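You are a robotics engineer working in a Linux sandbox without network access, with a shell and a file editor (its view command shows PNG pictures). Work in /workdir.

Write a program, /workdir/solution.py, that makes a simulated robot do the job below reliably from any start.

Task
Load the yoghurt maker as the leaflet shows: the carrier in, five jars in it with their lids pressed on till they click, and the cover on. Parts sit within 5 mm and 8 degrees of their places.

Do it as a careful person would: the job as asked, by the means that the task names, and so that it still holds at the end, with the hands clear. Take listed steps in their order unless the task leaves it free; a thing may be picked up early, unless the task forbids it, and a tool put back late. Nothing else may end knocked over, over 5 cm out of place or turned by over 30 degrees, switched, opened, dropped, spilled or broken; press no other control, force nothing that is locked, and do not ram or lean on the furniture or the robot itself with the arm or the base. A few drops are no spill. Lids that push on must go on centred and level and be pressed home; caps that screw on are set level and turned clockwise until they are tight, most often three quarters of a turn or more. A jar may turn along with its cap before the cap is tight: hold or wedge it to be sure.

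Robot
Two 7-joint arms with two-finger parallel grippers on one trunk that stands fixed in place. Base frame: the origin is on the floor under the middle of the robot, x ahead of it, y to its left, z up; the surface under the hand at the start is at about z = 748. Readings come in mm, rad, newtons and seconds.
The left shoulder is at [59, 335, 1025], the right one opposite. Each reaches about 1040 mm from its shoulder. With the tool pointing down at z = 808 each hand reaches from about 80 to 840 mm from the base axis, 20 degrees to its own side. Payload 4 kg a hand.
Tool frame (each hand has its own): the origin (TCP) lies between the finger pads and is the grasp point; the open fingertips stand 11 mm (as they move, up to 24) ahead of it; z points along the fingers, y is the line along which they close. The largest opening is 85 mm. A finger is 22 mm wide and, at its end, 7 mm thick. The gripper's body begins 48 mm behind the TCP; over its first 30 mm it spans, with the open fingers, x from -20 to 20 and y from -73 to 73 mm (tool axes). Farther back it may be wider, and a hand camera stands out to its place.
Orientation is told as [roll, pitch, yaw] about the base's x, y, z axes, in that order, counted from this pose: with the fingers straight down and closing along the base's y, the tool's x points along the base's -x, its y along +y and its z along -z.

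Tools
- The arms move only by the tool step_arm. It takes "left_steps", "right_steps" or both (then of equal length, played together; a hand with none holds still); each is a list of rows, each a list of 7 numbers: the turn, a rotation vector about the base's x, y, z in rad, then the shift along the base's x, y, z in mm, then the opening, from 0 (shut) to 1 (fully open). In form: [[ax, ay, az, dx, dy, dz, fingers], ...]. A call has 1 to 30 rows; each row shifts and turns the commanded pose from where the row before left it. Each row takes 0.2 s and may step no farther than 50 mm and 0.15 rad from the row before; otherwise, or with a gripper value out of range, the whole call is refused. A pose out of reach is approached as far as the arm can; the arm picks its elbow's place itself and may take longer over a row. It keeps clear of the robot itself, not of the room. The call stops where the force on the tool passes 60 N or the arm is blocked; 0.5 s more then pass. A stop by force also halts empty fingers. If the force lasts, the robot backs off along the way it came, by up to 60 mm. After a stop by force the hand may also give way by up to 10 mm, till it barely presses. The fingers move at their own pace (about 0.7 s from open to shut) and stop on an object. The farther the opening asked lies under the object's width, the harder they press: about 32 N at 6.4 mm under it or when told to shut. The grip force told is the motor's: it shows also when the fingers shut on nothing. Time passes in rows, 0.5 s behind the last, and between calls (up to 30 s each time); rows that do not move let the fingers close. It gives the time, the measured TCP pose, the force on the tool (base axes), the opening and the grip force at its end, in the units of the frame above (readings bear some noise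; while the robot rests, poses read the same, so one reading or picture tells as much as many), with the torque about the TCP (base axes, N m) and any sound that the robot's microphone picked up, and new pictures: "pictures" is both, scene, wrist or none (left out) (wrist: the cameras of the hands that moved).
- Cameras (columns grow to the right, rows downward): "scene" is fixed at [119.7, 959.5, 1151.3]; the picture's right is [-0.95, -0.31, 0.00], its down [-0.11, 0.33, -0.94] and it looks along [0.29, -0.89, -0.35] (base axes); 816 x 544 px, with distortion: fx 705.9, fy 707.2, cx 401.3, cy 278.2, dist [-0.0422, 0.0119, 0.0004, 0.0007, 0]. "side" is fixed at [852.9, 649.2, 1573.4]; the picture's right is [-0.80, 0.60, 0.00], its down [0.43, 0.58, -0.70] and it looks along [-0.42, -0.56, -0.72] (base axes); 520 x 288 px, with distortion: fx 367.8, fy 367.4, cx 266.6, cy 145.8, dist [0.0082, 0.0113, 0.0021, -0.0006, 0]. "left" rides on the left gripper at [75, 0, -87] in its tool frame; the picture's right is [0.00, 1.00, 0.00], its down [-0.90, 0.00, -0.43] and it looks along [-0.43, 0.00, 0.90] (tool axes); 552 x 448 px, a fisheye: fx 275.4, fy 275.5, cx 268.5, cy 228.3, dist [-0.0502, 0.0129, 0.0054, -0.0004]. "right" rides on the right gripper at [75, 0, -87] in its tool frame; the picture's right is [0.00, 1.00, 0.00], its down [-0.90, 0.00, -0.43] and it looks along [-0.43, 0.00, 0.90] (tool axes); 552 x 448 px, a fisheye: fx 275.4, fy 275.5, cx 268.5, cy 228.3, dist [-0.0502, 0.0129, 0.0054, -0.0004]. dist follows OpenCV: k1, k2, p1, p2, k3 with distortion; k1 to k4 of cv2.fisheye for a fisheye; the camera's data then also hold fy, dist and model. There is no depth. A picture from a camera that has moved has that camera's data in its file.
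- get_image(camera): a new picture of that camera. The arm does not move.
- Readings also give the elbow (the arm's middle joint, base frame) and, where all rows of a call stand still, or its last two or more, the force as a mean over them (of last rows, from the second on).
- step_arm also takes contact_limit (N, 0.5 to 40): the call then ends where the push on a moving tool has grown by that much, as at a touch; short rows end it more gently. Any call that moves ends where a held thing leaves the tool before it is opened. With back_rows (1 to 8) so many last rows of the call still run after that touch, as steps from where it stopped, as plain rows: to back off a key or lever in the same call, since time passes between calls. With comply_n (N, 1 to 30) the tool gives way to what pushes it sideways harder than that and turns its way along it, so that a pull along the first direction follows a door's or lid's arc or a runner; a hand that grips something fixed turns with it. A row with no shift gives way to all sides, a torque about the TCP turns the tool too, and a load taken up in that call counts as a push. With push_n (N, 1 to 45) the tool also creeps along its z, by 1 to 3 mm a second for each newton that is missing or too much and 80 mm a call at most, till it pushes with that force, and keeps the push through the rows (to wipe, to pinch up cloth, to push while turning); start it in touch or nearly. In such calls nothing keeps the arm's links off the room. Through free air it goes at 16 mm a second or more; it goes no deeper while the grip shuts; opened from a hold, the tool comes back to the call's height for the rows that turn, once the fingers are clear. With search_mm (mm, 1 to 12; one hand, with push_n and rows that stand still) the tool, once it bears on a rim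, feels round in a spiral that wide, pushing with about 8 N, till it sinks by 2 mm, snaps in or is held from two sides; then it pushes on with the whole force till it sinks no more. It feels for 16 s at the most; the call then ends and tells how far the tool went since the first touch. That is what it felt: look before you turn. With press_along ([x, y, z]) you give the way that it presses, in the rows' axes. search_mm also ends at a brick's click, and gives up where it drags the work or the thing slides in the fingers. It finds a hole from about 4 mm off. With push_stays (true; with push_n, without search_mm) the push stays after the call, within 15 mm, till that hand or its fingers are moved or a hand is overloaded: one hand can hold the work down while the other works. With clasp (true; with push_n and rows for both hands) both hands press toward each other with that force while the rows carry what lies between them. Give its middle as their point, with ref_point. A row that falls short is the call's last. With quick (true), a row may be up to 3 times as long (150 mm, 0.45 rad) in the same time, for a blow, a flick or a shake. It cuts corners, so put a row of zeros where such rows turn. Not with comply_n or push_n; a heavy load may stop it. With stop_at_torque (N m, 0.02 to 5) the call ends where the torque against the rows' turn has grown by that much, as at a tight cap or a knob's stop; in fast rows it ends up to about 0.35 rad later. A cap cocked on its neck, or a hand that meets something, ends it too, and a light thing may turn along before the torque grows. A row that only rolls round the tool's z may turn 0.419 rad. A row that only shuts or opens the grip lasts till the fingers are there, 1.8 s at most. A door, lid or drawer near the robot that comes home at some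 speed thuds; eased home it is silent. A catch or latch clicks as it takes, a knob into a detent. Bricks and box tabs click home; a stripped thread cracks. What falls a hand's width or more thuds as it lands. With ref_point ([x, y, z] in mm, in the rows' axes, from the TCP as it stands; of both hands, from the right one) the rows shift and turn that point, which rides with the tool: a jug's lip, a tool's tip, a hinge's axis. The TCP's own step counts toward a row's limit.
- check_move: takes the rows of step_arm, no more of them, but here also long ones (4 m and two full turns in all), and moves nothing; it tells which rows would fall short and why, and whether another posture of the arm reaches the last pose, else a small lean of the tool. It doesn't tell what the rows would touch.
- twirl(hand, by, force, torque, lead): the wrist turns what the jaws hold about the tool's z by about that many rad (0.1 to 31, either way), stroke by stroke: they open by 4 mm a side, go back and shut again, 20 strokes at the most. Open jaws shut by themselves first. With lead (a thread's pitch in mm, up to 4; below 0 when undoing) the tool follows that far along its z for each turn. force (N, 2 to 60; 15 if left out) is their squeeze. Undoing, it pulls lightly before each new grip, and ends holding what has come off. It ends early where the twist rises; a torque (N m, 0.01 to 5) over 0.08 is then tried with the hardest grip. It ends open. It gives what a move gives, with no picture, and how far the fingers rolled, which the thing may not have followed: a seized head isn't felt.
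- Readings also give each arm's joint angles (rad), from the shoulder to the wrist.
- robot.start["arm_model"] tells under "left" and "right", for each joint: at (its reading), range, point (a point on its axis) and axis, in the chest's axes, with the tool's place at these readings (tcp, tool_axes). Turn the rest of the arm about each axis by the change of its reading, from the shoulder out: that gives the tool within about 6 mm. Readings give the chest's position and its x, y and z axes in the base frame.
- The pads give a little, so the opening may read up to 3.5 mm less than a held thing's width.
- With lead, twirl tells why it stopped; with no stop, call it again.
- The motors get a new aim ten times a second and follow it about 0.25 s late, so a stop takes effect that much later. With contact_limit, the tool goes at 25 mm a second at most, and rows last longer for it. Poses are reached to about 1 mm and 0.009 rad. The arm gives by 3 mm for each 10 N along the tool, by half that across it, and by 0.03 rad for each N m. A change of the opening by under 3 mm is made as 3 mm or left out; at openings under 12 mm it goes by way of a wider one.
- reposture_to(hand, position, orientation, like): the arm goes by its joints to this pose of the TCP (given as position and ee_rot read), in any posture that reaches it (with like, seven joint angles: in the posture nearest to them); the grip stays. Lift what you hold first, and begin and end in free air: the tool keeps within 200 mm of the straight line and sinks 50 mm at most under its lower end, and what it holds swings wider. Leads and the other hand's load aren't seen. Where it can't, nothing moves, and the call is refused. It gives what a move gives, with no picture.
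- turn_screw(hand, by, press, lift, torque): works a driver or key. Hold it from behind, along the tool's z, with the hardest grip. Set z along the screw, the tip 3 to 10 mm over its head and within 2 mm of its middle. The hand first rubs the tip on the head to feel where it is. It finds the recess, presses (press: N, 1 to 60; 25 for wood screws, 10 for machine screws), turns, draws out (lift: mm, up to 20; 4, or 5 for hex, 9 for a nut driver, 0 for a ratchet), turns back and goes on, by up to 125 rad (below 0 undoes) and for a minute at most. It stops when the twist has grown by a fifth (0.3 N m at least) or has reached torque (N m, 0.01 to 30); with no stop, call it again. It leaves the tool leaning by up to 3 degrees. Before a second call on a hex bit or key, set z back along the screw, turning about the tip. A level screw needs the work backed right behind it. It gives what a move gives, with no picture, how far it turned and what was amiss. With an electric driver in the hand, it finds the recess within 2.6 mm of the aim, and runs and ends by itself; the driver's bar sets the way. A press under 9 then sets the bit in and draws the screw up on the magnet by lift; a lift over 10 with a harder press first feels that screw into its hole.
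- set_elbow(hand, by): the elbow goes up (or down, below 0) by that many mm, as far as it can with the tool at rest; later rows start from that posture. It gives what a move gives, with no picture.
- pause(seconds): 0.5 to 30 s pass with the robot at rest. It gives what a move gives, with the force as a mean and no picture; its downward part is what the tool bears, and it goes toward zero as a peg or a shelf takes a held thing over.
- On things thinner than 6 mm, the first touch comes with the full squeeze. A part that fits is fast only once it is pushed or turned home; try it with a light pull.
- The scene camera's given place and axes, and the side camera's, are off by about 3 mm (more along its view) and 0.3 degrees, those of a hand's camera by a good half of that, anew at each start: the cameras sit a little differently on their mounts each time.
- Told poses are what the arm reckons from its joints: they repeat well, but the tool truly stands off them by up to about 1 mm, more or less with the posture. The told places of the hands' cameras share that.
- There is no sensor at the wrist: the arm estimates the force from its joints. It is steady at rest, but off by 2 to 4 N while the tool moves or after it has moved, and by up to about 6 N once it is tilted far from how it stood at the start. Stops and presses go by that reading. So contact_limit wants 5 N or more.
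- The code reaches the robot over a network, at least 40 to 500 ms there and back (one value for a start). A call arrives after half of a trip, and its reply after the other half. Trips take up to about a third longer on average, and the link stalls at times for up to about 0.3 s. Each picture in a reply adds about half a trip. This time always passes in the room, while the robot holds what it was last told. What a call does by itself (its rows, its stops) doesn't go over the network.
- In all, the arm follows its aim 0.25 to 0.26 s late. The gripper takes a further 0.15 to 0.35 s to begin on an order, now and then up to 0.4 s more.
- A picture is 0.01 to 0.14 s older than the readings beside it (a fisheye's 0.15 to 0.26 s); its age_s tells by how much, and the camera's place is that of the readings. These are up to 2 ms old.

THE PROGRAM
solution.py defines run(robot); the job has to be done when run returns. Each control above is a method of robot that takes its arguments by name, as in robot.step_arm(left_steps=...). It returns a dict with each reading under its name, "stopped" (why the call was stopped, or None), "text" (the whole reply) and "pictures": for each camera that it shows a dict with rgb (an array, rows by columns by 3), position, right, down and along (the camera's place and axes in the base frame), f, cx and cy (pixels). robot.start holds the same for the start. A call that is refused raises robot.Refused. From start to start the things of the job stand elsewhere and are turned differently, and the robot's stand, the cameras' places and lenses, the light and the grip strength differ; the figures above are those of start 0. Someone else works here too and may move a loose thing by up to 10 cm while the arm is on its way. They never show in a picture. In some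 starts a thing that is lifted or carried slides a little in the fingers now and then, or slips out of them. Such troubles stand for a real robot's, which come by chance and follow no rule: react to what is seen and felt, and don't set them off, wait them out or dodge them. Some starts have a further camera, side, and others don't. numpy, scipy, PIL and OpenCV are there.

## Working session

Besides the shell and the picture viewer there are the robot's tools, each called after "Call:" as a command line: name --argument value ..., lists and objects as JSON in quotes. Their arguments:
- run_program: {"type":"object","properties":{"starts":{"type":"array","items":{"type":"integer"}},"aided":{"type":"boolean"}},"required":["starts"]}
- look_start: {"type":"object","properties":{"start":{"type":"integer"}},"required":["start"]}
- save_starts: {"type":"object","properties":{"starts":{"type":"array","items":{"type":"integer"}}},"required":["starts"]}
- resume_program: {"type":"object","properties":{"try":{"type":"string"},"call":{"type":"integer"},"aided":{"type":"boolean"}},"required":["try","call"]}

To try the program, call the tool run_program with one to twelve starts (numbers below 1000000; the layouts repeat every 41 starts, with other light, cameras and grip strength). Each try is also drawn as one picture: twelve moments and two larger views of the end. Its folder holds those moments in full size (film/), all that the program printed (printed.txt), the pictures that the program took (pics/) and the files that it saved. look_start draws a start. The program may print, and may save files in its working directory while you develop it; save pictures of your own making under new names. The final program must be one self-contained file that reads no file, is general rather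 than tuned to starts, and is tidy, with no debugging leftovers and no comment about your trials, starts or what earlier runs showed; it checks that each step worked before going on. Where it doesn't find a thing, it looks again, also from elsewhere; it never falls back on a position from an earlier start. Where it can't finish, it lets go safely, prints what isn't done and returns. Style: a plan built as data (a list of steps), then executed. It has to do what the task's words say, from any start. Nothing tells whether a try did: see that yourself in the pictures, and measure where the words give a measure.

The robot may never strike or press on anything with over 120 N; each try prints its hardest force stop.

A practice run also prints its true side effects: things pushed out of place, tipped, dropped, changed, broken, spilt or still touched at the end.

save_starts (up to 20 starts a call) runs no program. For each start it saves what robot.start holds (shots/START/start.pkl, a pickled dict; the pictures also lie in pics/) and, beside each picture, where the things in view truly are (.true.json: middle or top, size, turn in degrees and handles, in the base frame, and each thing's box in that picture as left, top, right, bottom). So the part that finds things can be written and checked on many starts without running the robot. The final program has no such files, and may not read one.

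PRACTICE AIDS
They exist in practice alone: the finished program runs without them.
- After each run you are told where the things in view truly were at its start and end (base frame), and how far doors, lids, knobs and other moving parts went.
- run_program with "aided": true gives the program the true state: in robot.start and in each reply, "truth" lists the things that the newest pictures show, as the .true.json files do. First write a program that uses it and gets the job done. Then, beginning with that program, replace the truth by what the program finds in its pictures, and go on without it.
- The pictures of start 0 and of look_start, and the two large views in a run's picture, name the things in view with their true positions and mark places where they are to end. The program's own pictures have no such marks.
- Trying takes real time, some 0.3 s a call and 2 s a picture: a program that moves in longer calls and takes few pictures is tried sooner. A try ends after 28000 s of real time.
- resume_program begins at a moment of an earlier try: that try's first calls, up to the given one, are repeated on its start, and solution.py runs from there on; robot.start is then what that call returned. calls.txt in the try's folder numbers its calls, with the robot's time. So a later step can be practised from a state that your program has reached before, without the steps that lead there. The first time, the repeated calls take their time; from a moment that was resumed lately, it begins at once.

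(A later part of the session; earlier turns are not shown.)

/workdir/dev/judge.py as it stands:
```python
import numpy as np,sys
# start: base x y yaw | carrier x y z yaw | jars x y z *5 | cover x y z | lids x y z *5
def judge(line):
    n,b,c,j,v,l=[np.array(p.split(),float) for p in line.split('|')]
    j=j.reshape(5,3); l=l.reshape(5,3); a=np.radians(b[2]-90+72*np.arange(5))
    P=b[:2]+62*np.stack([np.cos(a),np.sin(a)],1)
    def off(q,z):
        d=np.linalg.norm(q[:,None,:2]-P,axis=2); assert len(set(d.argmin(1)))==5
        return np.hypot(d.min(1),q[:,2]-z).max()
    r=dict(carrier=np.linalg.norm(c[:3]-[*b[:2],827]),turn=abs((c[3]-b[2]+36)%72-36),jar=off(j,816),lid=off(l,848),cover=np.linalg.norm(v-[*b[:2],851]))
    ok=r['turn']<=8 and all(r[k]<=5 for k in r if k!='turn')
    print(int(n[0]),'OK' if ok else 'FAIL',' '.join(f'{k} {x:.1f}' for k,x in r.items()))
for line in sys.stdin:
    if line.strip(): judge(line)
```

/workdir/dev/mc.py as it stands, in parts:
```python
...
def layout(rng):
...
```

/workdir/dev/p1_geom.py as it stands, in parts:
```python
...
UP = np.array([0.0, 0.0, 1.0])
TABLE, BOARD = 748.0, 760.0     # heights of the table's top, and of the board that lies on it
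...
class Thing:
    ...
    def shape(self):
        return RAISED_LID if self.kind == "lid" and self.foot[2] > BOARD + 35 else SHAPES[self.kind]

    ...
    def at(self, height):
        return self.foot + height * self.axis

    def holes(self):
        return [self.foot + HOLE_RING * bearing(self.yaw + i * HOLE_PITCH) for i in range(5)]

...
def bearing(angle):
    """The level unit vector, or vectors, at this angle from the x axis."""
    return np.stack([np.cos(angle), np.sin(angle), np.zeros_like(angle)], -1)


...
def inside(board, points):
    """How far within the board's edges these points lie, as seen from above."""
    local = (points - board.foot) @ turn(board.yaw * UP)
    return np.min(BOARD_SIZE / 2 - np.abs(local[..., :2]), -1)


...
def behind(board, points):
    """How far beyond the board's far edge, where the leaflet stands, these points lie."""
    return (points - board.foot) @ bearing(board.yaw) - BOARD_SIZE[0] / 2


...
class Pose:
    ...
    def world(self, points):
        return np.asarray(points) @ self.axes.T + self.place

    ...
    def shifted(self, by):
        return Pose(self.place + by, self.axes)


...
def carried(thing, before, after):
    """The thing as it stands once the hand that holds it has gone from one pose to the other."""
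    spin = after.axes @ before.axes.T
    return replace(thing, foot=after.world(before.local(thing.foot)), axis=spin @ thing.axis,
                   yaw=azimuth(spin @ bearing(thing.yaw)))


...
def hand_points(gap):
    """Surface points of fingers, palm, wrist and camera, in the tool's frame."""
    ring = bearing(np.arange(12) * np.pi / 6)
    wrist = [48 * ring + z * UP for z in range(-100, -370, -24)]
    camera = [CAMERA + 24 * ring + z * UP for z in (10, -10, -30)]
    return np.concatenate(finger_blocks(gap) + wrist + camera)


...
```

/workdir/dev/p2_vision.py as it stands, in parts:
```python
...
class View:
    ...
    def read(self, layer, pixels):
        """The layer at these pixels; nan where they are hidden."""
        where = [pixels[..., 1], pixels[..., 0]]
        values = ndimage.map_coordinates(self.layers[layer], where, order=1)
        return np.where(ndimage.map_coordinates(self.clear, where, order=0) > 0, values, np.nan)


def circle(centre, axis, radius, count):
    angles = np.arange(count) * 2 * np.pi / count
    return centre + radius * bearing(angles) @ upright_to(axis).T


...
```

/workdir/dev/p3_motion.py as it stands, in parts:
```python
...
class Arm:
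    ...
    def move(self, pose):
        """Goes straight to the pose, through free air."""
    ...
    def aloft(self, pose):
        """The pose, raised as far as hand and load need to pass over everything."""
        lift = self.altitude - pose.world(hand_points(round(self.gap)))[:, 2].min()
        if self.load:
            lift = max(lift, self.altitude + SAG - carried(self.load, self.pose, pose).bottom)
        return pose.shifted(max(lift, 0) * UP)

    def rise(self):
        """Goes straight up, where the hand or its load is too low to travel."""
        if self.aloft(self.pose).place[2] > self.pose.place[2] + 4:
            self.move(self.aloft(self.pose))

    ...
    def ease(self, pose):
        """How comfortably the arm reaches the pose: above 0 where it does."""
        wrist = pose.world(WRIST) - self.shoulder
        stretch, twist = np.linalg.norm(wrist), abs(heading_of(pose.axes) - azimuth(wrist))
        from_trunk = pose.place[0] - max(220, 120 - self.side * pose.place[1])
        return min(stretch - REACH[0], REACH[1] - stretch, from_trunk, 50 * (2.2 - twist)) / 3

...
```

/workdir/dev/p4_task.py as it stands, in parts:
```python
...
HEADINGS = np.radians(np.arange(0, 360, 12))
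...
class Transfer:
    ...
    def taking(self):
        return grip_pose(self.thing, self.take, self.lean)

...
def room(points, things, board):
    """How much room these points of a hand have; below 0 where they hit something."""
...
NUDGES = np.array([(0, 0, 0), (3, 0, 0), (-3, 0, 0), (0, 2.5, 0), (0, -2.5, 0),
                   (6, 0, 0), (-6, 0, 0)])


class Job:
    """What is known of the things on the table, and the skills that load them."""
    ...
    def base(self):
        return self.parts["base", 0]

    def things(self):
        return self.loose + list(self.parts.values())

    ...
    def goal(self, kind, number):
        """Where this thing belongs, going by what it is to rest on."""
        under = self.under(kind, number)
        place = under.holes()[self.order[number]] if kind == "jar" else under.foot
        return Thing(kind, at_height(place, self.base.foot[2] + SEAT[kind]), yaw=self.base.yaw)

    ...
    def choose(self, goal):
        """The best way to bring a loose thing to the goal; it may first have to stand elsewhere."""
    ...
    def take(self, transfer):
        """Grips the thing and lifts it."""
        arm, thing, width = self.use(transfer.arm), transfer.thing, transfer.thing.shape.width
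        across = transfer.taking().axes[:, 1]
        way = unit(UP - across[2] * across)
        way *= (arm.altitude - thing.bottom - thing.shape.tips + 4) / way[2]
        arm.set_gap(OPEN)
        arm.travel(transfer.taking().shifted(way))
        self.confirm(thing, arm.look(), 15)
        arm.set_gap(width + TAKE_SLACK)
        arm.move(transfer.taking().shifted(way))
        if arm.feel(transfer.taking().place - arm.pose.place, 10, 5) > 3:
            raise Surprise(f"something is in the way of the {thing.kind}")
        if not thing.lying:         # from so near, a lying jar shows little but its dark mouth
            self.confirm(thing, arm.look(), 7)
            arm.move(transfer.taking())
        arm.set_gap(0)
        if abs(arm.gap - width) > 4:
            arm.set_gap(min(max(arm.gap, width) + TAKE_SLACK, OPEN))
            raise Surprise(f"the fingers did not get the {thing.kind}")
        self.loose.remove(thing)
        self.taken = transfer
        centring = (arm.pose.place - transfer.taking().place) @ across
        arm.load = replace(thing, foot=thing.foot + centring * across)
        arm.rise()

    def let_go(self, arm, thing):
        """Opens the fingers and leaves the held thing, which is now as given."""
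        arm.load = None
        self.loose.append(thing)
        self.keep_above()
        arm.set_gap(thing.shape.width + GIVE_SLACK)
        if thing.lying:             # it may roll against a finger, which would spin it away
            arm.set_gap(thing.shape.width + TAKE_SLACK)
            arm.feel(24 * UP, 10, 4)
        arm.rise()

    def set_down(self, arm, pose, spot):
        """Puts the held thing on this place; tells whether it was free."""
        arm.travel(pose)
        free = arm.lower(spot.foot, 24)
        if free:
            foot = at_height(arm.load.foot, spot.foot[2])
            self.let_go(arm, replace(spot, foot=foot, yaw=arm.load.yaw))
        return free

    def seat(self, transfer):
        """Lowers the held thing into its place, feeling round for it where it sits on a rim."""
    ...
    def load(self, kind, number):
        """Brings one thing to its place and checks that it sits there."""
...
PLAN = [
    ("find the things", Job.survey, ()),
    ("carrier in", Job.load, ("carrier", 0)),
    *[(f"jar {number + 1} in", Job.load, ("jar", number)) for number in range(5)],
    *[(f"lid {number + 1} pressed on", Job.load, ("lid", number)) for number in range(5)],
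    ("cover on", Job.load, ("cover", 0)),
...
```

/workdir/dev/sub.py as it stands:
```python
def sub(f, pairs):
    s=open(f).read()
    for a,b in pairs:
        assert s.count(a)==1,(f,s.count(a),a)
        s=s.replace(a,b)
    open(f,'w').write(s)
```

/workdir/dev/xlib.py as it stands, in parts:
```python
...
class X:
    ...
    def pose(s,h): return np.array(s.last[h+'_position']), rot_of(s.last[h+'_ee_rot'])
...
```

View /workdir/runs/030_start5018/film.png

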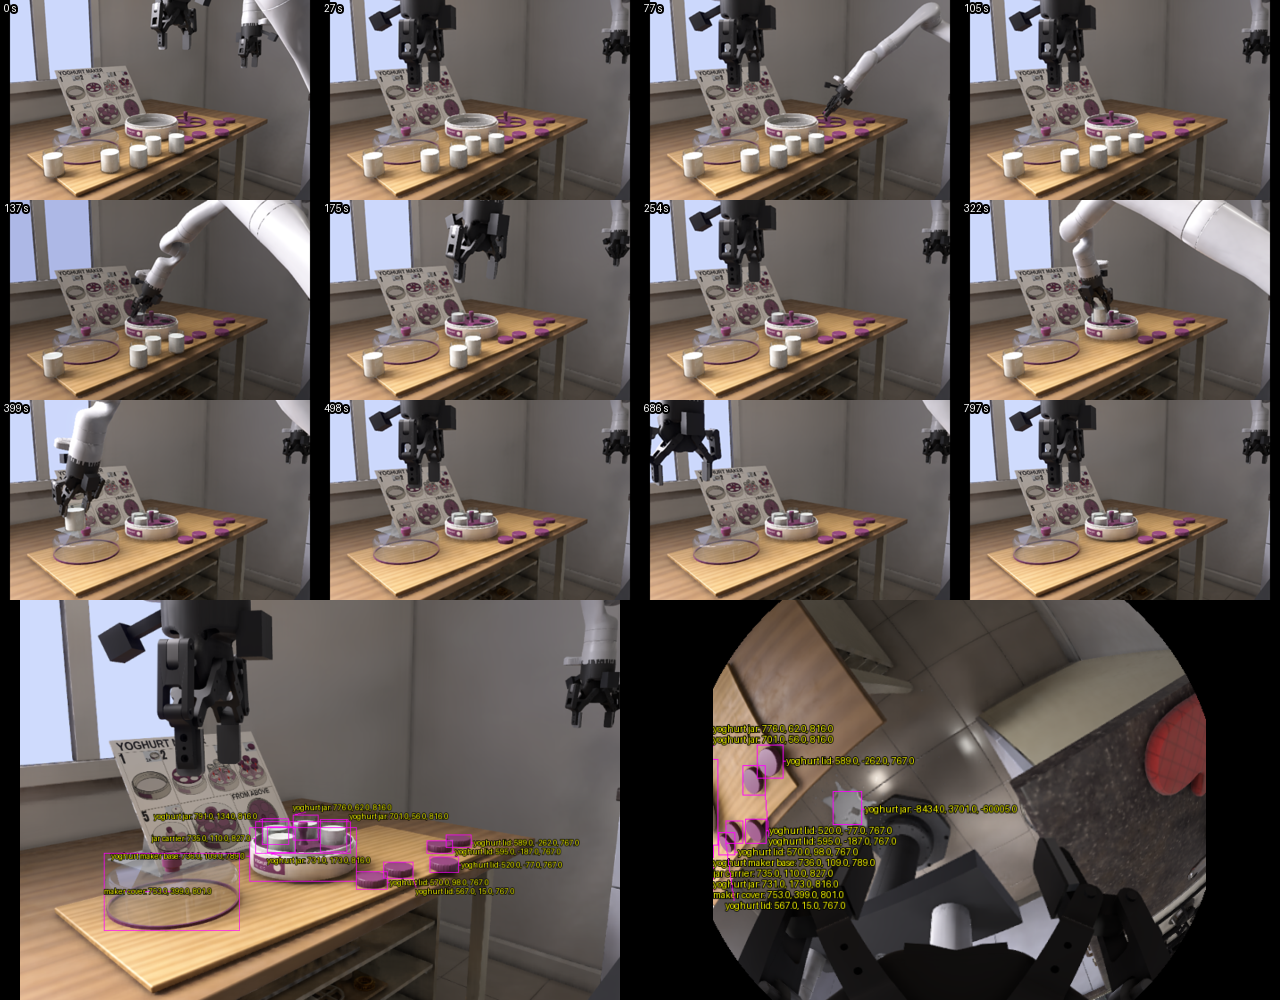

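```bash
cd /workdir && python3 - <<'EOF'
import glob, json
import numpy as np
runs='011_start10 011_start8 012_start14 015_start37 016_start78 017_start82 017_start85 019_start3 021_start2054 021_start2058 026_start3060 029_start4023 029_start4057 029_start4054 030_start5008 030_start5018'.split()
for r in runs:
    out=[];last=None
    for f in sorted(glob.glob(f'runs/{r}/pics/*.json')):
        if 'scene' in f or 'side' in f or 'true' in f: continue
        j=json.load(open(f)); p=np.array(j['position'])
        if p[2]>1100: t='S'
        elif p[2]<960:
            # tool origin from camera axes
            right,down,along=[np.array(j[k]) for k in ('right','down','along')]
            x=-0.90*down-0.43*along; z=-0.43*down+0.90*along
            tcp=p-75*x+87*z
            t='(%d,%d,%d)'%tuple(tcp)
        else: continue
        if t!=last: out.append(t)
        last=t
    print(r, open(f'runs/{r}/printed.txt').read().replace('\n','; ')[:110]); print('   ',' '.join(out[:16]))
EOF
```

```text
011_start10 jar 2 in: the jar does not go into its place; jar 5 in: it slipped out of the fingers; 
    S (542,-164,808) (443,266,822) (349,453,819) S (372,449,821) (368,295,822) (322,538,807) (371,451,821) (329,228,822) (374,206,822) S (380,208,820) (395,-228,784) (368,-114,785) (367,-42,784)
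011_start8 jar 5 in: it slipped out of the fingers; 
    S (616,-221,808) (383,61,821) (396,381,821) (422,156,820) (425,302,820) (431,488,808) (426,397,821) S (412,390,821) (416,-124,785) (442,-215,785) (384,-36,784) (434,-333,784) (463,-421,772) (456,-330,784)
012_start14 jar 3 in: the jar is not where it was; jar 4 in: it slipped out of the fingers; jar 5 in: it slipped out of th
    S (600,-171,810) (418,122,822) (414,371,821) (416,203,821) S (446,117,821) (417,288,821) S (422,282,821) (414,534,813) (416,442,822) S (424,433,821) (451,-132,784) (426,-207,785)
015_start37 jar 1 in: it slipped out of the fingers; jar 3 in: it slipped out of the fingers; lid 5 pressed on: there is n
    S (675,-291,808) (534,96,821) S (546,87,821) (491,283,821) (523,188,820) S (526,184,822) (517,16,821) (481,368,821) (531,337,821) (515,-220,785) (513,-306,786) (514,-52,785) (519,-530,772)
016_start78 jar 2 in: it slipped out of the fingers; 
    S (674,-291,810) (524,184,820) (490,285,821) S (534,97,820) (495,281,821) (522,23,823) (483,366,821) (529,340,821) (516,-220,786) (514,-304,785) (525,-528,772) (515,-53,785) (462,-392,784) (513,-367,784)
017_start82 jar 5 in: it slipped out of the fingers; 
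    S (552,-187,810) (373,108,822) (372,188,821) (370,288,820) (323,373,821) (371,365,820) (370,521,813) S (314,572,890) (314,571,788) (412,-49,821) (342,-140,784) (381,-214,786) (366,24,784) (329,-48,785)
017_start85 jar 4 in: it slipped out of the fingers; 
    S (641,-215,810) (660,210,822) (441,168,822) (513,362,821) (491,499,809) S (427,355,821) (468,341,822) (454,626,910) (497,623,786) (507,336,820) (479,247,784) (457,-277,785) (459,-83,784) (433,-410,771)
019_start3 carrier in: the carrier sits askew; jar 1 in: it slipped out of the fingers; 
    S (642,-214,808) S (668,11,853) (662,212,822) S (493,498,811)
021_start2054 jar 4 in: it slipped out of the fingers; 
    S (689,-236,810) (475,471,822) (517,102,822) (511,264,821) (471,344,822) S (471,343,821) (561,515,810) (643,-111,821) (523,-234,785) (515,-336,786) (525,-144,785) (515,28,785) (517,-57,786) (679,331,850)
021_start2058 jar 4 in: it slipped out of the fingers; jar 5 in: it slipped out of the fingers; jar 5 in: there is no way to
    S (616,-222,811) (420,157,821) (399,379,819) (380,59,823) (426,302,820) S (422,300,822) (434,486,808) S
026_start3060 jar 3 in: it slipped out of the fingers; 
    S (607,-278,808) (422,136,821) (433,417,822) (431,339,822) S (420,215,822) (420,49,821) (421,330,822) (426,-114,783) (395,-182,785) (434,-270,785) (395,-39,784) (402,-447,771) (427,-354,784) (590,277,849)
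029_start4023 jar 1 in: it slipped out of the fingers; lid 5 pressed on: it slipped out of the fingers; 
    S (597,-267,808) (423,109,820) S (427,111,821) (440,455,808) (434,201,822) (441,36,821) (425,270,820) (425,-215,784) (421,-129,786) (380,-317,783) (424,-307,785) (378,-48,786) (418,-67,784) (459,-449,779)
029_start4057 jar 4 in: it slipped out of the fingers; 
    S (542,-262,810) (372,127,820) (372,212,821) (328,327,821) (377,305,821) (330,37,820) (376,65,820) S (532,-176,820) (313,511,902) (410,121,820) (369,-34,786) (406,-468,772) (371,-284,783) (323,-368,784)
029_start4054 jar 4 in: it slipped out of the fingers; jar 4 in: it slipped out of the fingers; jar 5 in: no jar is in sight
    S (605,-110,811) (418,177,822) (391,421,821) (408,247,821) (376,588,814) S (425,648,909) (516,-37,822) S (513,-37,820) S
030_start5008 jar 5 in: it slipped out of the fingers; 
    S (631,-137,808) (472,517,822) (439,164,822) (468,316,821) (420,430,821) (470,415,823) (507,609,911) S (513,620,910) (504,479,821) (464,-217,784) (470,75,785) (470,-99,784) (429,-5,785) (472,3,785)
030_start5018 jar 2 in: it slipped out of the fingers; jar 5 in: no jar is in sight; jar 5 in: no jar is in sight; jar 5 in:
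    S (733,-126,808) (580,425,822) (533,188,821) S (571,259,820) (546,356,822) (668,552,821) (626,502,822) S
```

```bash
cd /workdir && cp -r dev/bak7 dev/bak7_copy 2>/dev/null; ls dev dev/bak7; rm -rf dev/bak7_copy; grep -n "def circle" -A8 dev/p2_vision.py; cat dev/mc.py; cat dev/sub.py; cat dev/build.sh
```

```text
dev:
acc.py
acc2.py
acc3.py
acc4.py
bak1
bak2
bak3
bak4
bak5
bak6
bak7
bak7_copy
build.sh
cam.py
data.py
dbg.py
e1.py
e2.py
e3.py
e4.py
elb.py
ends.py
ev.py
flip.py
inj.sh
inject.py
judge.py
mc.py
mc.txt
mc2.py
mc3.py
mc4.py
mont.py
mounts.pkl
p.sh
p1_geom.py
p2_vision.py
p3_motion.py
p4_task.py
prof.py
rec.py
show.py
slips.py
solution_018.py
solution_021.py
solution_026.py
solution_028.py
sub.py
sum.py
t1.py
t10.py
t11.py
t12.py
t13.py
t14.py
t15.py
t16.py
t17.py
t18.py
t19.py
t2.py
t20.py
t21.py
t22.py
t23.py
t24.py
t25.py
t26.py
t27.py
t28.py
t29.py
t3.py
t30.py
t31.py
t32.py
t33.py
t34.py
t35.py
t36.py
t37.py
t38.py
t39.py
t4.py
t40.py
t5.py
t6.py
t7.py
t8.py
t9.py
turn.py
xlib.py

dev/bak7:
p1_geom.py
p2_vision.py
p3_motion.py
p4_task.py
62:def circle(centre, axis, radius, count):
63-    angles = np.arange(count) * 2 * np.pi / count
64-    return centre + radius * bearing(angles) @ upright_to(axis).T
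65-
66-
67-def polyline(corners, count):
68-    """Evenly spaced points along the lines that join the corners."""
69-    knots = np.append(0, np.cumsum(np.linalg.norm(np.diff(corners, axis=0), axis=1)))
70-    along = (np.arange(count) + 0.5) * knots[-1] / count
# planner alone, on made-up layouts
from ev import *
from multiprocessing import Pool
class R: start=pickle.load(open('shots/0/start.pkl','rb'))
class Fake(Job):
    def rest(s): pass
    def examine(s,t): t.yaw=azimuth(t.axis) if t.tilt>.01 else 0.
    def take(s,tr): s.loose.remove(tr.thing); s.merits.append(tr.merit); s.moves.append((tr.thing.kind,round(np.degrees(tr.lean))))
    def set_down(s,arm,pose,spot): s.loose.append(replace(spot)); return True
def layout(rng):
    b=Thing('board',np.array([rng.uniform(480,655),rng.uniform(-25,150),760.]),yaw=rng.uniform(-.035,.035))
    W=lambda x,y: b.foot+turn(b.yaw*UP)@[x,y,0]
    T=[Thing('base',W(50,0),yaw=np.pi+b.yaw),Thing('carrier',W(55,-255),yaw=rng.uniform(0,7)),Thing('cover',W(50,265))]
    T+=[Thing('jar',W(-122,372-83*i)) for i in range(5)]+[Thing('lid',W(-122,-42-83*i)) for i in range(5)]
    for t in [T[i] for i in rng.permutation(13)]*2:
        if rng.random()<(.15 if t.kind=='base' else .6):
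            for _ in range(20):
                p=t.foot+rng.uniform(0,100 if t.kind=='base' else 130)*bearing(rng.uniform(0,7)); l=(p-b.foot)@turn(b.yaw*UP)
                if all(apart(p,o.foot)>t.radius+o.radius+10 for o in T if o is not t) and -183<l[0]<(90 if t.wide else 170) and abs(l[1])<(390 if t.wide else 540): t.foot=p; break
    for t in T:
        m=inside(b,t.foot)
        if m>0 or t.wide: continue
        n=bearing(b.yaw+np.arange(4)*np.pi/2); d=n[np.argmin(inside(b,t.foot+n))]; p=at_height(t.foot,748)
        if m<-t.radius: t.foot=p
        elif t.kind=='jar' and m>-10:
            j=laid("jar",p+rng.uniform(35,90)*d,azimuth(d)+rng.uniform(-1.6,1.6)+np.pi*(rng.random()<.3))
            if inside(b,j.middle)<-42 and clearance(j.middle[None],[o for o in T if o is not t])>50 and (j.middle-b.foot)[0]>-180: t.foot,t.axis,t.yaw=j.foot,j.axis,j.yaw
            else: t.foot=t.foot-(m-3)*-d
        else:
            a=np.arctan2(12,t.radius-m); t.axis=np.cos(a)*UP+np.sin(a)*d; t.foot=p+t.radius*np.sin(a)*UP
    return b,T
def one(seed):
    b,T=layout(np.random.default_rng(seed)); j=Fake(R); j.board=b; j.parts['base',0]=T[0]; j.loose=T[1:]; j.merits=[]; j.moves=[]
    j.order=np.argsort([-h[0] for h in j.base.holes()]); t0=time.time()
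    for name,act,a in PLAN[1:-1]:
        try: tr=j.choose(j.goal(*a))
        except Surprise as e:
            return f"{seed} FAIL {name} board {b.foot[:2].round()} base {j.base.foot[:2].round()} left {[(*t.middle[:2].round().astype(int).tolist(),round(np.degrees(t.tilt)),round(np.degrees(azimuth(t.axis))),round(inside(b,t.middle))) for t in j.loose if t.kind==a[0]]}"
        j.take(tr); j.parts[a]=tr.goal
    return f"{seed} ok {min(j.merits):.1f} {len(j.moves)} {time.time()-t0:.0f}s {[m for m in j.moves if not 5<m[1]<40]}"
if __name__=='__main__':
    with open('dev/mc.txt','w') as f:
        for r in Pool(2).imap(one,range(int(sys.argv[1]),int(sys.argv[2])) if len(sys.argv)==3 else map(int,sys.argv[2:])): print(r,file=f,flush=True)
def sub(f, pairs):
    s=open(f).read()
    for a,b in pairs:
        assert s.count(a)==1,(f,s.count(a),a)
        s=s.replace(a,b)
    open(f,'w').write(s)
cd /workdir; cat dev/p1_geom.py dev/p2_vision.py dev/p3_motion.py dev/p4_task.py "$@" > solution.py; python3 -m pyflakes solution.py 2>/dev/null; python3 -c "import ast;ast.parse(open('solution.py').read())"; wc -l solution.py
```

```bash
cd /workdir && cat > /tmp/j2.txt <<'EOF'
5002|547 70 -89|548 69 827 -90|530 128 816 529 10 816 485 71 816 598 33 816 600 106 816|547 70 851|529 10 848 530 128 848 600 106 848 598 33 848 485 71 848
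5004|606 44 -90|608 43 827 126|547 44 816 590 -16 816 590 102 816 659 7 816 658 79 816|606 45 851|591 -16 849 659 7 848 590 102 848 658 79 848 547 44 848
5005|670 11 89|670 10 827 -54|619 -26 816 621 47 816 691 -49 816 689 71 816 732 12 816|671 11 851|689 71 848 691 -49 848 619 -26 848 621 47 848 732 12 848
5006|692 67 -88|692 67 827 127|742 103 816 629 65 816 674 8 816 671 124 816 742 32 816|692 67 851|674 8 848 629 65 848 671 124 848 742 32 848 742 103 848
5008|643 118 -89|643 119 827 -161|580 118 816 695 83 816 626 59 816 624 177 816 693 156 816|643 118 851|693 156 848 624 177 848 626 59 848 695 83 848 580 118 849
5009|631 -7 -90|631 -7 827 126|612 51 816 568 -8 816 680 -43 816 612 -66 816 681 29 816|630 -7 851|680 -43 848 611 51 849 612 -66 848 681 29 848 568 -8 848
5012|540 90 -90|541 90 827 -90|592 52 816 521 31 816 523 149 816 478 90 816 591 127 816|540 91 851|521 31 848 523 149 849 592 52 848 591 127 848 478 90 848
5013|706 51 94|705 49 827 -51|653 84 816 655 9 816 728 -7 816 767 55 816 721 111 816|705 51 851|721 111 848 728 -7 848 767 55 848 653 84 848 655 9 848
5014|640 -10 -90|640 -9 827 -162|577 -9 816 621 51 816 620 -69 816 691 28 816 689 -45 816|640 -9 851|621 51 848 620 -69 848 577 -9 848 691 28 848 689 -45 848
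5016|592 85 -89|593 85 827 -89|530 83 816 643 122 816 574 143 816 573 26 816 643 49 816|592 86 851|573 26 848 530 83 848 643 122 848 643 49 848 574 143 848
5017|739 38 -92|739 40 827 125|721 100 816 676 41 816 720 -19 816 790 75 816 787 3 816|738 38 851|676 41 848 720 -19 848 787 3 848 790 75 849 721 100 848
EOF
python3 dev/judge.py < /tmp/j2.txt
```

```text
5002 OK carrier 1.4 turn 1.0 jar 3.7 lid 3.7 cover 0.0
5004 OK carrier 2.2 turn 0.0 jar 3.3 lid 4.4 cover 1.0
5005 OK carrier 1.0 turn 1.0 jar 3.0 lid 3.0 cover 1.0
5006 OK carrier 0.0 turn 1.0 jar 2.5 lid 2.5 cover 0.0
5008 OK carrier 1.0 turn 0.0 jar 1.5 lid 1.8 cover 0.0
5009 OK carrier 0.0 turn 0.0 jar 1.4 lid 1.6 cover 1.0
5012 OK carrier 1.0 turn 0.0 jar 2.4 lid 2.4 cover 1.0
5013 OK carrier 2.2 turn 1.0 jar 4.1 lid 4.1 cover 1.0
5014 OK carrier 1.0 turn 0.0 jar 2.0 lid 2.0 cover 1.0
5016 OK carrier 1.0 turn 0.0 jar 2.3 lid 2.3 cover 1.0
5017 OK carrier 2.0 turn 1.0 jar 3.3 lid 3.3 cover 1.0
```

```bash
cd /workdir && python3 - <<'EOF'
import sys; sys.path.insert(0,'dev')
from sub import sub
sub('dev/p4_task.py',[
('''                   (6, 0, 0), (-6, 0, 0)])
''','''                   (6, 0, 0), (-6, 0, 0)])
INSET = 55.0    # so far in from the board's edges, a thing that falls does not go over them
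WAYS_IN = np.concatenate([length * bearing(HEADINGS) for length in range(15, 160, 10)])
'''),
('''        arm.load = replace(thing, foot=thing.foot + centring * across)
        arm.rise()
''','''        arm.load = replace(thing, foot=thing.foot + centring * across)
        if not thing.wide:
            self.bring_in(arm)
        arm.rise()

    def bring_in(self, arm):
        """Brings the load in from the board's edges before it goes high, where there is room."""
        low = arm.pose.shifted((BOARD + 16 - arm.load.bottom) * UP)
        load = carried(arm.load, arm.pose, low)
        rings = [circle(load.at(height), load.axis, load.radius, 16)
                 for height in np.linspace(0, load.shape.solid[0][2], 4)]
        points = np.concatenate([low.world(hand_points(round(arm.gap))), *rings])
        insets = inside(self.board, load.middle + WAYS_IN).clip(None, INSET)
        better = insets > max(inside(self.board, load.middle) + 10, load.radius + 8)
        cost = np.linalg.norm(WAYS_IN, axis=1) / 4 - insets
        for way in WAYS_IN[better][np.argsort(cost[better])]:
            end = low.shifted(way)
            path = np.concatenate(points + np.linspace(way / 4, way, 7)[:, None])
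            if min(arm.ease(end), arm.ease(arm.aloft(end))) > 0:
                if room(path, self.things(), self.board) > 5:
                    arm.move(low)
                    arm.move(end)
                    return
'''),
])
EOF
sh dev/build.sh; cat dev/ev.py | head -20
cat > dev/mc5.py <<'EOF'
# how often bring_in finds room, on made-up layouts
from mc import *
class F2(Fake):
    def take(s,tr):
        arm=tr.arm; s.loose.remove(tr.thing)
        if tr.thing.wide: return
        keep=arm.pose,arm.gap
        arm.pose,arm.gap,arm.load=tr.taking(),tr.thing.shape.width,replace(tr.thing)
        moves=[]; arm.move=moves.append; t0=time.time()
        s.bring_in(arm)
        before=inside(s.board,tr.thing.middle); front=340+behind(s.board,tr.thing.middle)
        way=moves[1].place-moves[0].place if moves else np.zeros(3)
        s.moves.append((tr.thing.kind,round(np.degrees(tr.thing.tilt)),round(before),round(front),round(inside(s.board,tr.thing.middle+way)),round(np.linalg.norm(way)),round(time.time()-t0,2)))
        arm.load=None; arm.pose,arm.gap=keep
def two(seed):
    b,T=layout(np.random.default_rng(seed)); j=F2(R); j.board=b; j.parts['base',0]=T[0]; j.loose=T[1:]; j.merits=[]; j.moves=[]
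    j.order=np.argsort([-h[0] for h in j.base.holes()])
    for name,act,a in PLAN[1:-1]:
        try: tr=j.choose(j.goal(*a))
        except Surprise as e: break
        j.take(tr); j.parts[a]=tr.goal
    return j.moves
if __name__=='__main__':
    M=[m for r in Pool(2).imap(two,range(int(sys.argv[1]),int(sys.argv[2]))) for m in r]
    for kind in ('jar','lid'):
        K=[m for m in M if m[0]==kind]; E=[m for m in K if m[2]<35]
        print(kind,len(K),'near edge',len(E),'brought in',sum(m[5]>0 for m in E),'to >=45',sum(m[4]>=45 for m in E),'mean way',np.mean([m[5] for m in E if m[5]]).round(),'max time',max(m[6] for m in K))
        print('  not:',[m[1:4] for m in E if not m[5]])
EOF
cd dev && sed -i "s#'shots/0/start.pkl'#'/workdir/shots/0/start.pkl'#" mc.py && cd .. && time PYTHONPATH=dev python3 dev/mc5.py 0 30
```

```text
1447 solution.py
import sys,pickle,numpy as np,cv2,os,time,warnings; sys.path.insert(0,'/workdir/dev'); os.chdir('/workdir')
import types
M=types.ModuleType('sol'); sys.modules['sol']=M
src=''.join(open(f'dev/{p}').read() for p in ('p1_geom.py','p2_vision.py','p3_motion.py','p4_task.py') if os.path.exists(f'dev/{p}'))
exec(compile(src,'sol','exec'),M.__dict__)
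globals().update({k:v for k,v in M.__dict__.items() if not k.startswith('__')})
from mont import mont
from data import entries,rgb
def toolof(st,h): return Pose(np.array(st[h+'_position']),Rotation.from_euler('xyz',st[h+'_ee_rot']).as_matrix()@np.diag([-1.,1,-1]))
def mkview(e,mount=CAMERA):
    im=rgb(e); v=View(dict(e['pic'],rgb=im),toolof(e['state'],e['cam']),e['state'][e['cam']+'_finger_gap'],mount); v.im=im; v.e=e; return v
def kind_of(t):
    for k in SHAPES:
        if t['name'].endswith(k): return k
def truths(E):
    T={}
    for e in E:
        for t in e['truth'] or []:
            if kind_of(t): T[(t['name'],tuple(np.round(np.array(t['centre'])/20)))]=t
    return list(T.values())Traceback (most recent call last):
  File "/workdir/dev/mc5.py", line 2, in <module>
    from mc import *
  File "/workdir/dev/mc.py", line 2, in <module>
    from ev import *
  File "/workdir/dev/ev.py", line 1, in <module>
    import sys,pickle,numpy as np,cv2,os,time,warnings; sys.path.insert(0,'/workdir/dev'); os.chdir('/workdir')
    ^^^^^^^^^^^^^^^^^^^^^^^^^^^^^^^^^^^^^^^^^^^^^^^^^^
ModuleNotFoundError: No module named 'cv2'

real	0m0.123s
user	0m0.179s
sys	0m0.007s
```

```bash
cd /workdir && time python3 dev/mc5.py 0 30
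```

```text
jar 171 near edge 49 brought in 49 to >=45 47 mean way 55.0 max time 0.37
  not: []
lid 175 near edge 49 brought in 48 to >=45 48 mean way 53.0 max time 0.05
  not: [(0, -95, 18)]
real	1m58.094s
user	3m42.069s
sys	0m0.244s
```

```bash
cd /workdir && python3 - <<'EOF'
import sys; sys.path.insert(0,'dev')
from sub import sub
sub('dev/p4_task.py',[
('low = arm.pose.shifted((BOARD + 16 - arm.load.bottom) * UP)','low = arm.pose.shifted((max(BOARD - arm.load.bottom, 0) + 16) * UP)'),
])
EOF
sh dev/build.sh; awk 'length>100' solution.py | wc -l; md5sum solution.py
```

```text
1447 solution.py
0
878e713f2b24cf0fb418c7d41db6558a  solution.py
```

Call:
run_program --starts '[4054,5018]'

```text
start 4054: the program ran to its end; ended at 841 s after 464 calls; force stops 0; side effects: none; picture: runs/031_start4054/film.png
truly, at the start (base frame, mm): yoghurt maker base middle [594.0, 143.0, 789.0], turned -88.0 degrees; jar carrier middle [608.0, -112.0, 785.0], turned -88.0 degrees; yoghurt jar middle [378.0, 581.0, 788.0], turned -30.0 degrees; yoghurt jar middle [475.0, 627.0, 774.0], turned 4.0 degrees; yoghurt jar middle [392.0, 422.0, 794.0], turned 69.0 degrees; yoghurt jar middle [408.0, 252.0, 794.0], turned -112.0 degrees; yoghurt jar middle [421.0, 177.0, 794.0], turned -88.0 degrees; maker cover middle [585.0, 408.0, 801.0], turned -88.0 degrees; yoghurt lid middle [424.0, 95.0, 767.0], turned -88.0 degrees; yoghurt lid middle [427.0, 12.0, 767.0], turned -88.0 degrees; yoghurt lid middle [395.0, -242.0, 767.0], turned 163.0 degrees; yoghurt lid middle [389.0, -156.0, 767.0], turned -4.0 degrees; yoghurt lid middle [508.0, -288.0, 765.0], turned 148.0 degrees; bamboo board middle [544.0, 141.0, 754.0], turned -88.0 degrees
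truly, at the end (base frame, mm): yoghurt maker base middle [594.0, 143.0, 789.0], turned -88.0 degrees; jar carrier middle [595.0, 143.0, 827.0], turned -88.0 degrees; yoghurt jar middle [575.0, 201.0, 816.0], turned -159.0 degrees; yoghurt jar middle [533.0, 140.0, 816.0], turned 8.0 degrees; yoghurt jar middle [644.0, 181.0, 816.0], turned 39.0 degrees; yoghurt jar middle [577.0, 83.0, 816.0], turned -169.0 degrees; yoghurt jar middle [646.0, 109.0, 816.0], turned -46.0 degrees; maker cover middle [594.0, 143.0, 851.0], turned -123.0 degrees; yoghurt lid middle [644.0, 181.0, 848.0], turned -146.0 degrees; yoghurt lid middle [646.0, 109.0, 848.0], turned -87.0 degrees; yoghurt lid middle [578.0, 83.0, 849.0], turned 69.0 degrees; yoghurt lid middle [575.0, 201.0, 848.0], turned -2.0 degrees; yoghurt lid middle [533.0, 140.0, 848.0], turned 121.0 degrees

start 5018: the program ran to its end; ended at 735 s after 417 calls; force stops 0; side effects: none; picture: runs/031_start5018/film.png
truly, at the start (base frame, mm): yoghurt maker base middle [736.0, 109.0, 789.0], turned -175.0 degrees; jar carrier middle [740.0, -121.0, 785.0], turned -92.0 degrees; yoghurt jar middle [670.0, 552.0, 794.0], turned 96.0 degrees; yoghurt jar middle [582.0, 429.0, 794.0], turned -92.0 degrees; yoghurt jar middle [547.0, 353.0, 794.0], turned 163.0 degrees; yoghurt jar middle [576.0, 263.0, 794.0], turned -92.0 degrees; yoghurt jar middle [537.0, 191.0, 794.0], turned -101.0 degrees; maker cover middle [753.0, 399.0, 801.0], turned -92.0 degrees; yoghurt lid middle [570.0, 98.0, 767.0], turned -92.0 degrees; yoghurt lid middle [567.0, 15.0, 767.0], turned -92.0 degrees; yoghurt lid middle [520.0, -77.0, 767.0], turned 12.0 degrees; yoghurt lid middle [595.0, -187.0, 767.0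], turned 86.0 degrees; yoghurt lid middle [589.0, -262.0, 767.0], turned -12.0 degrees
truly, at the end (base frame, mm): yoghurt maker base middle [736.0, 109.0, 789.0], turned -175.0 degrees; jar carrier middle [735.0, 108.0, 827.0], turned -103.0 degrees; yoghurt jar middle [676.0, 124.0, 816.0], turned 59.0 degrees; yoghurt jar middle [731.0, 170.0, 816.0], turned -170.0 degrees; yoghurt jar middle [792.0, 134.0, 816.0], turned 143.0 degrees; yoghurt jar middle [703.0, 55.0, 816.0], turned -93.0 degrees; yoghurt jar middle [773.0, 60.0, 816.0], turned -112.0 degrees; maker cover middle [736.0, 109.0, 851.0], turned -108.0 degrees; yoghurt lid middle [703.0, 55.0, 848.0], turned -100.0 degrees; yoghurt lid middle [773.0, 60.0, 848.0], turned -81.0 degrees; yoghurt lid middle [676.0, 124.0, 848.0], turned -49.0 degrees; yoghurt lid middle [792.0, 134.0, 848.0], turned 89.0 degrees; yoghurt lid middle [731.0, 170.0, 848.0], turned -37.0 degrees
```

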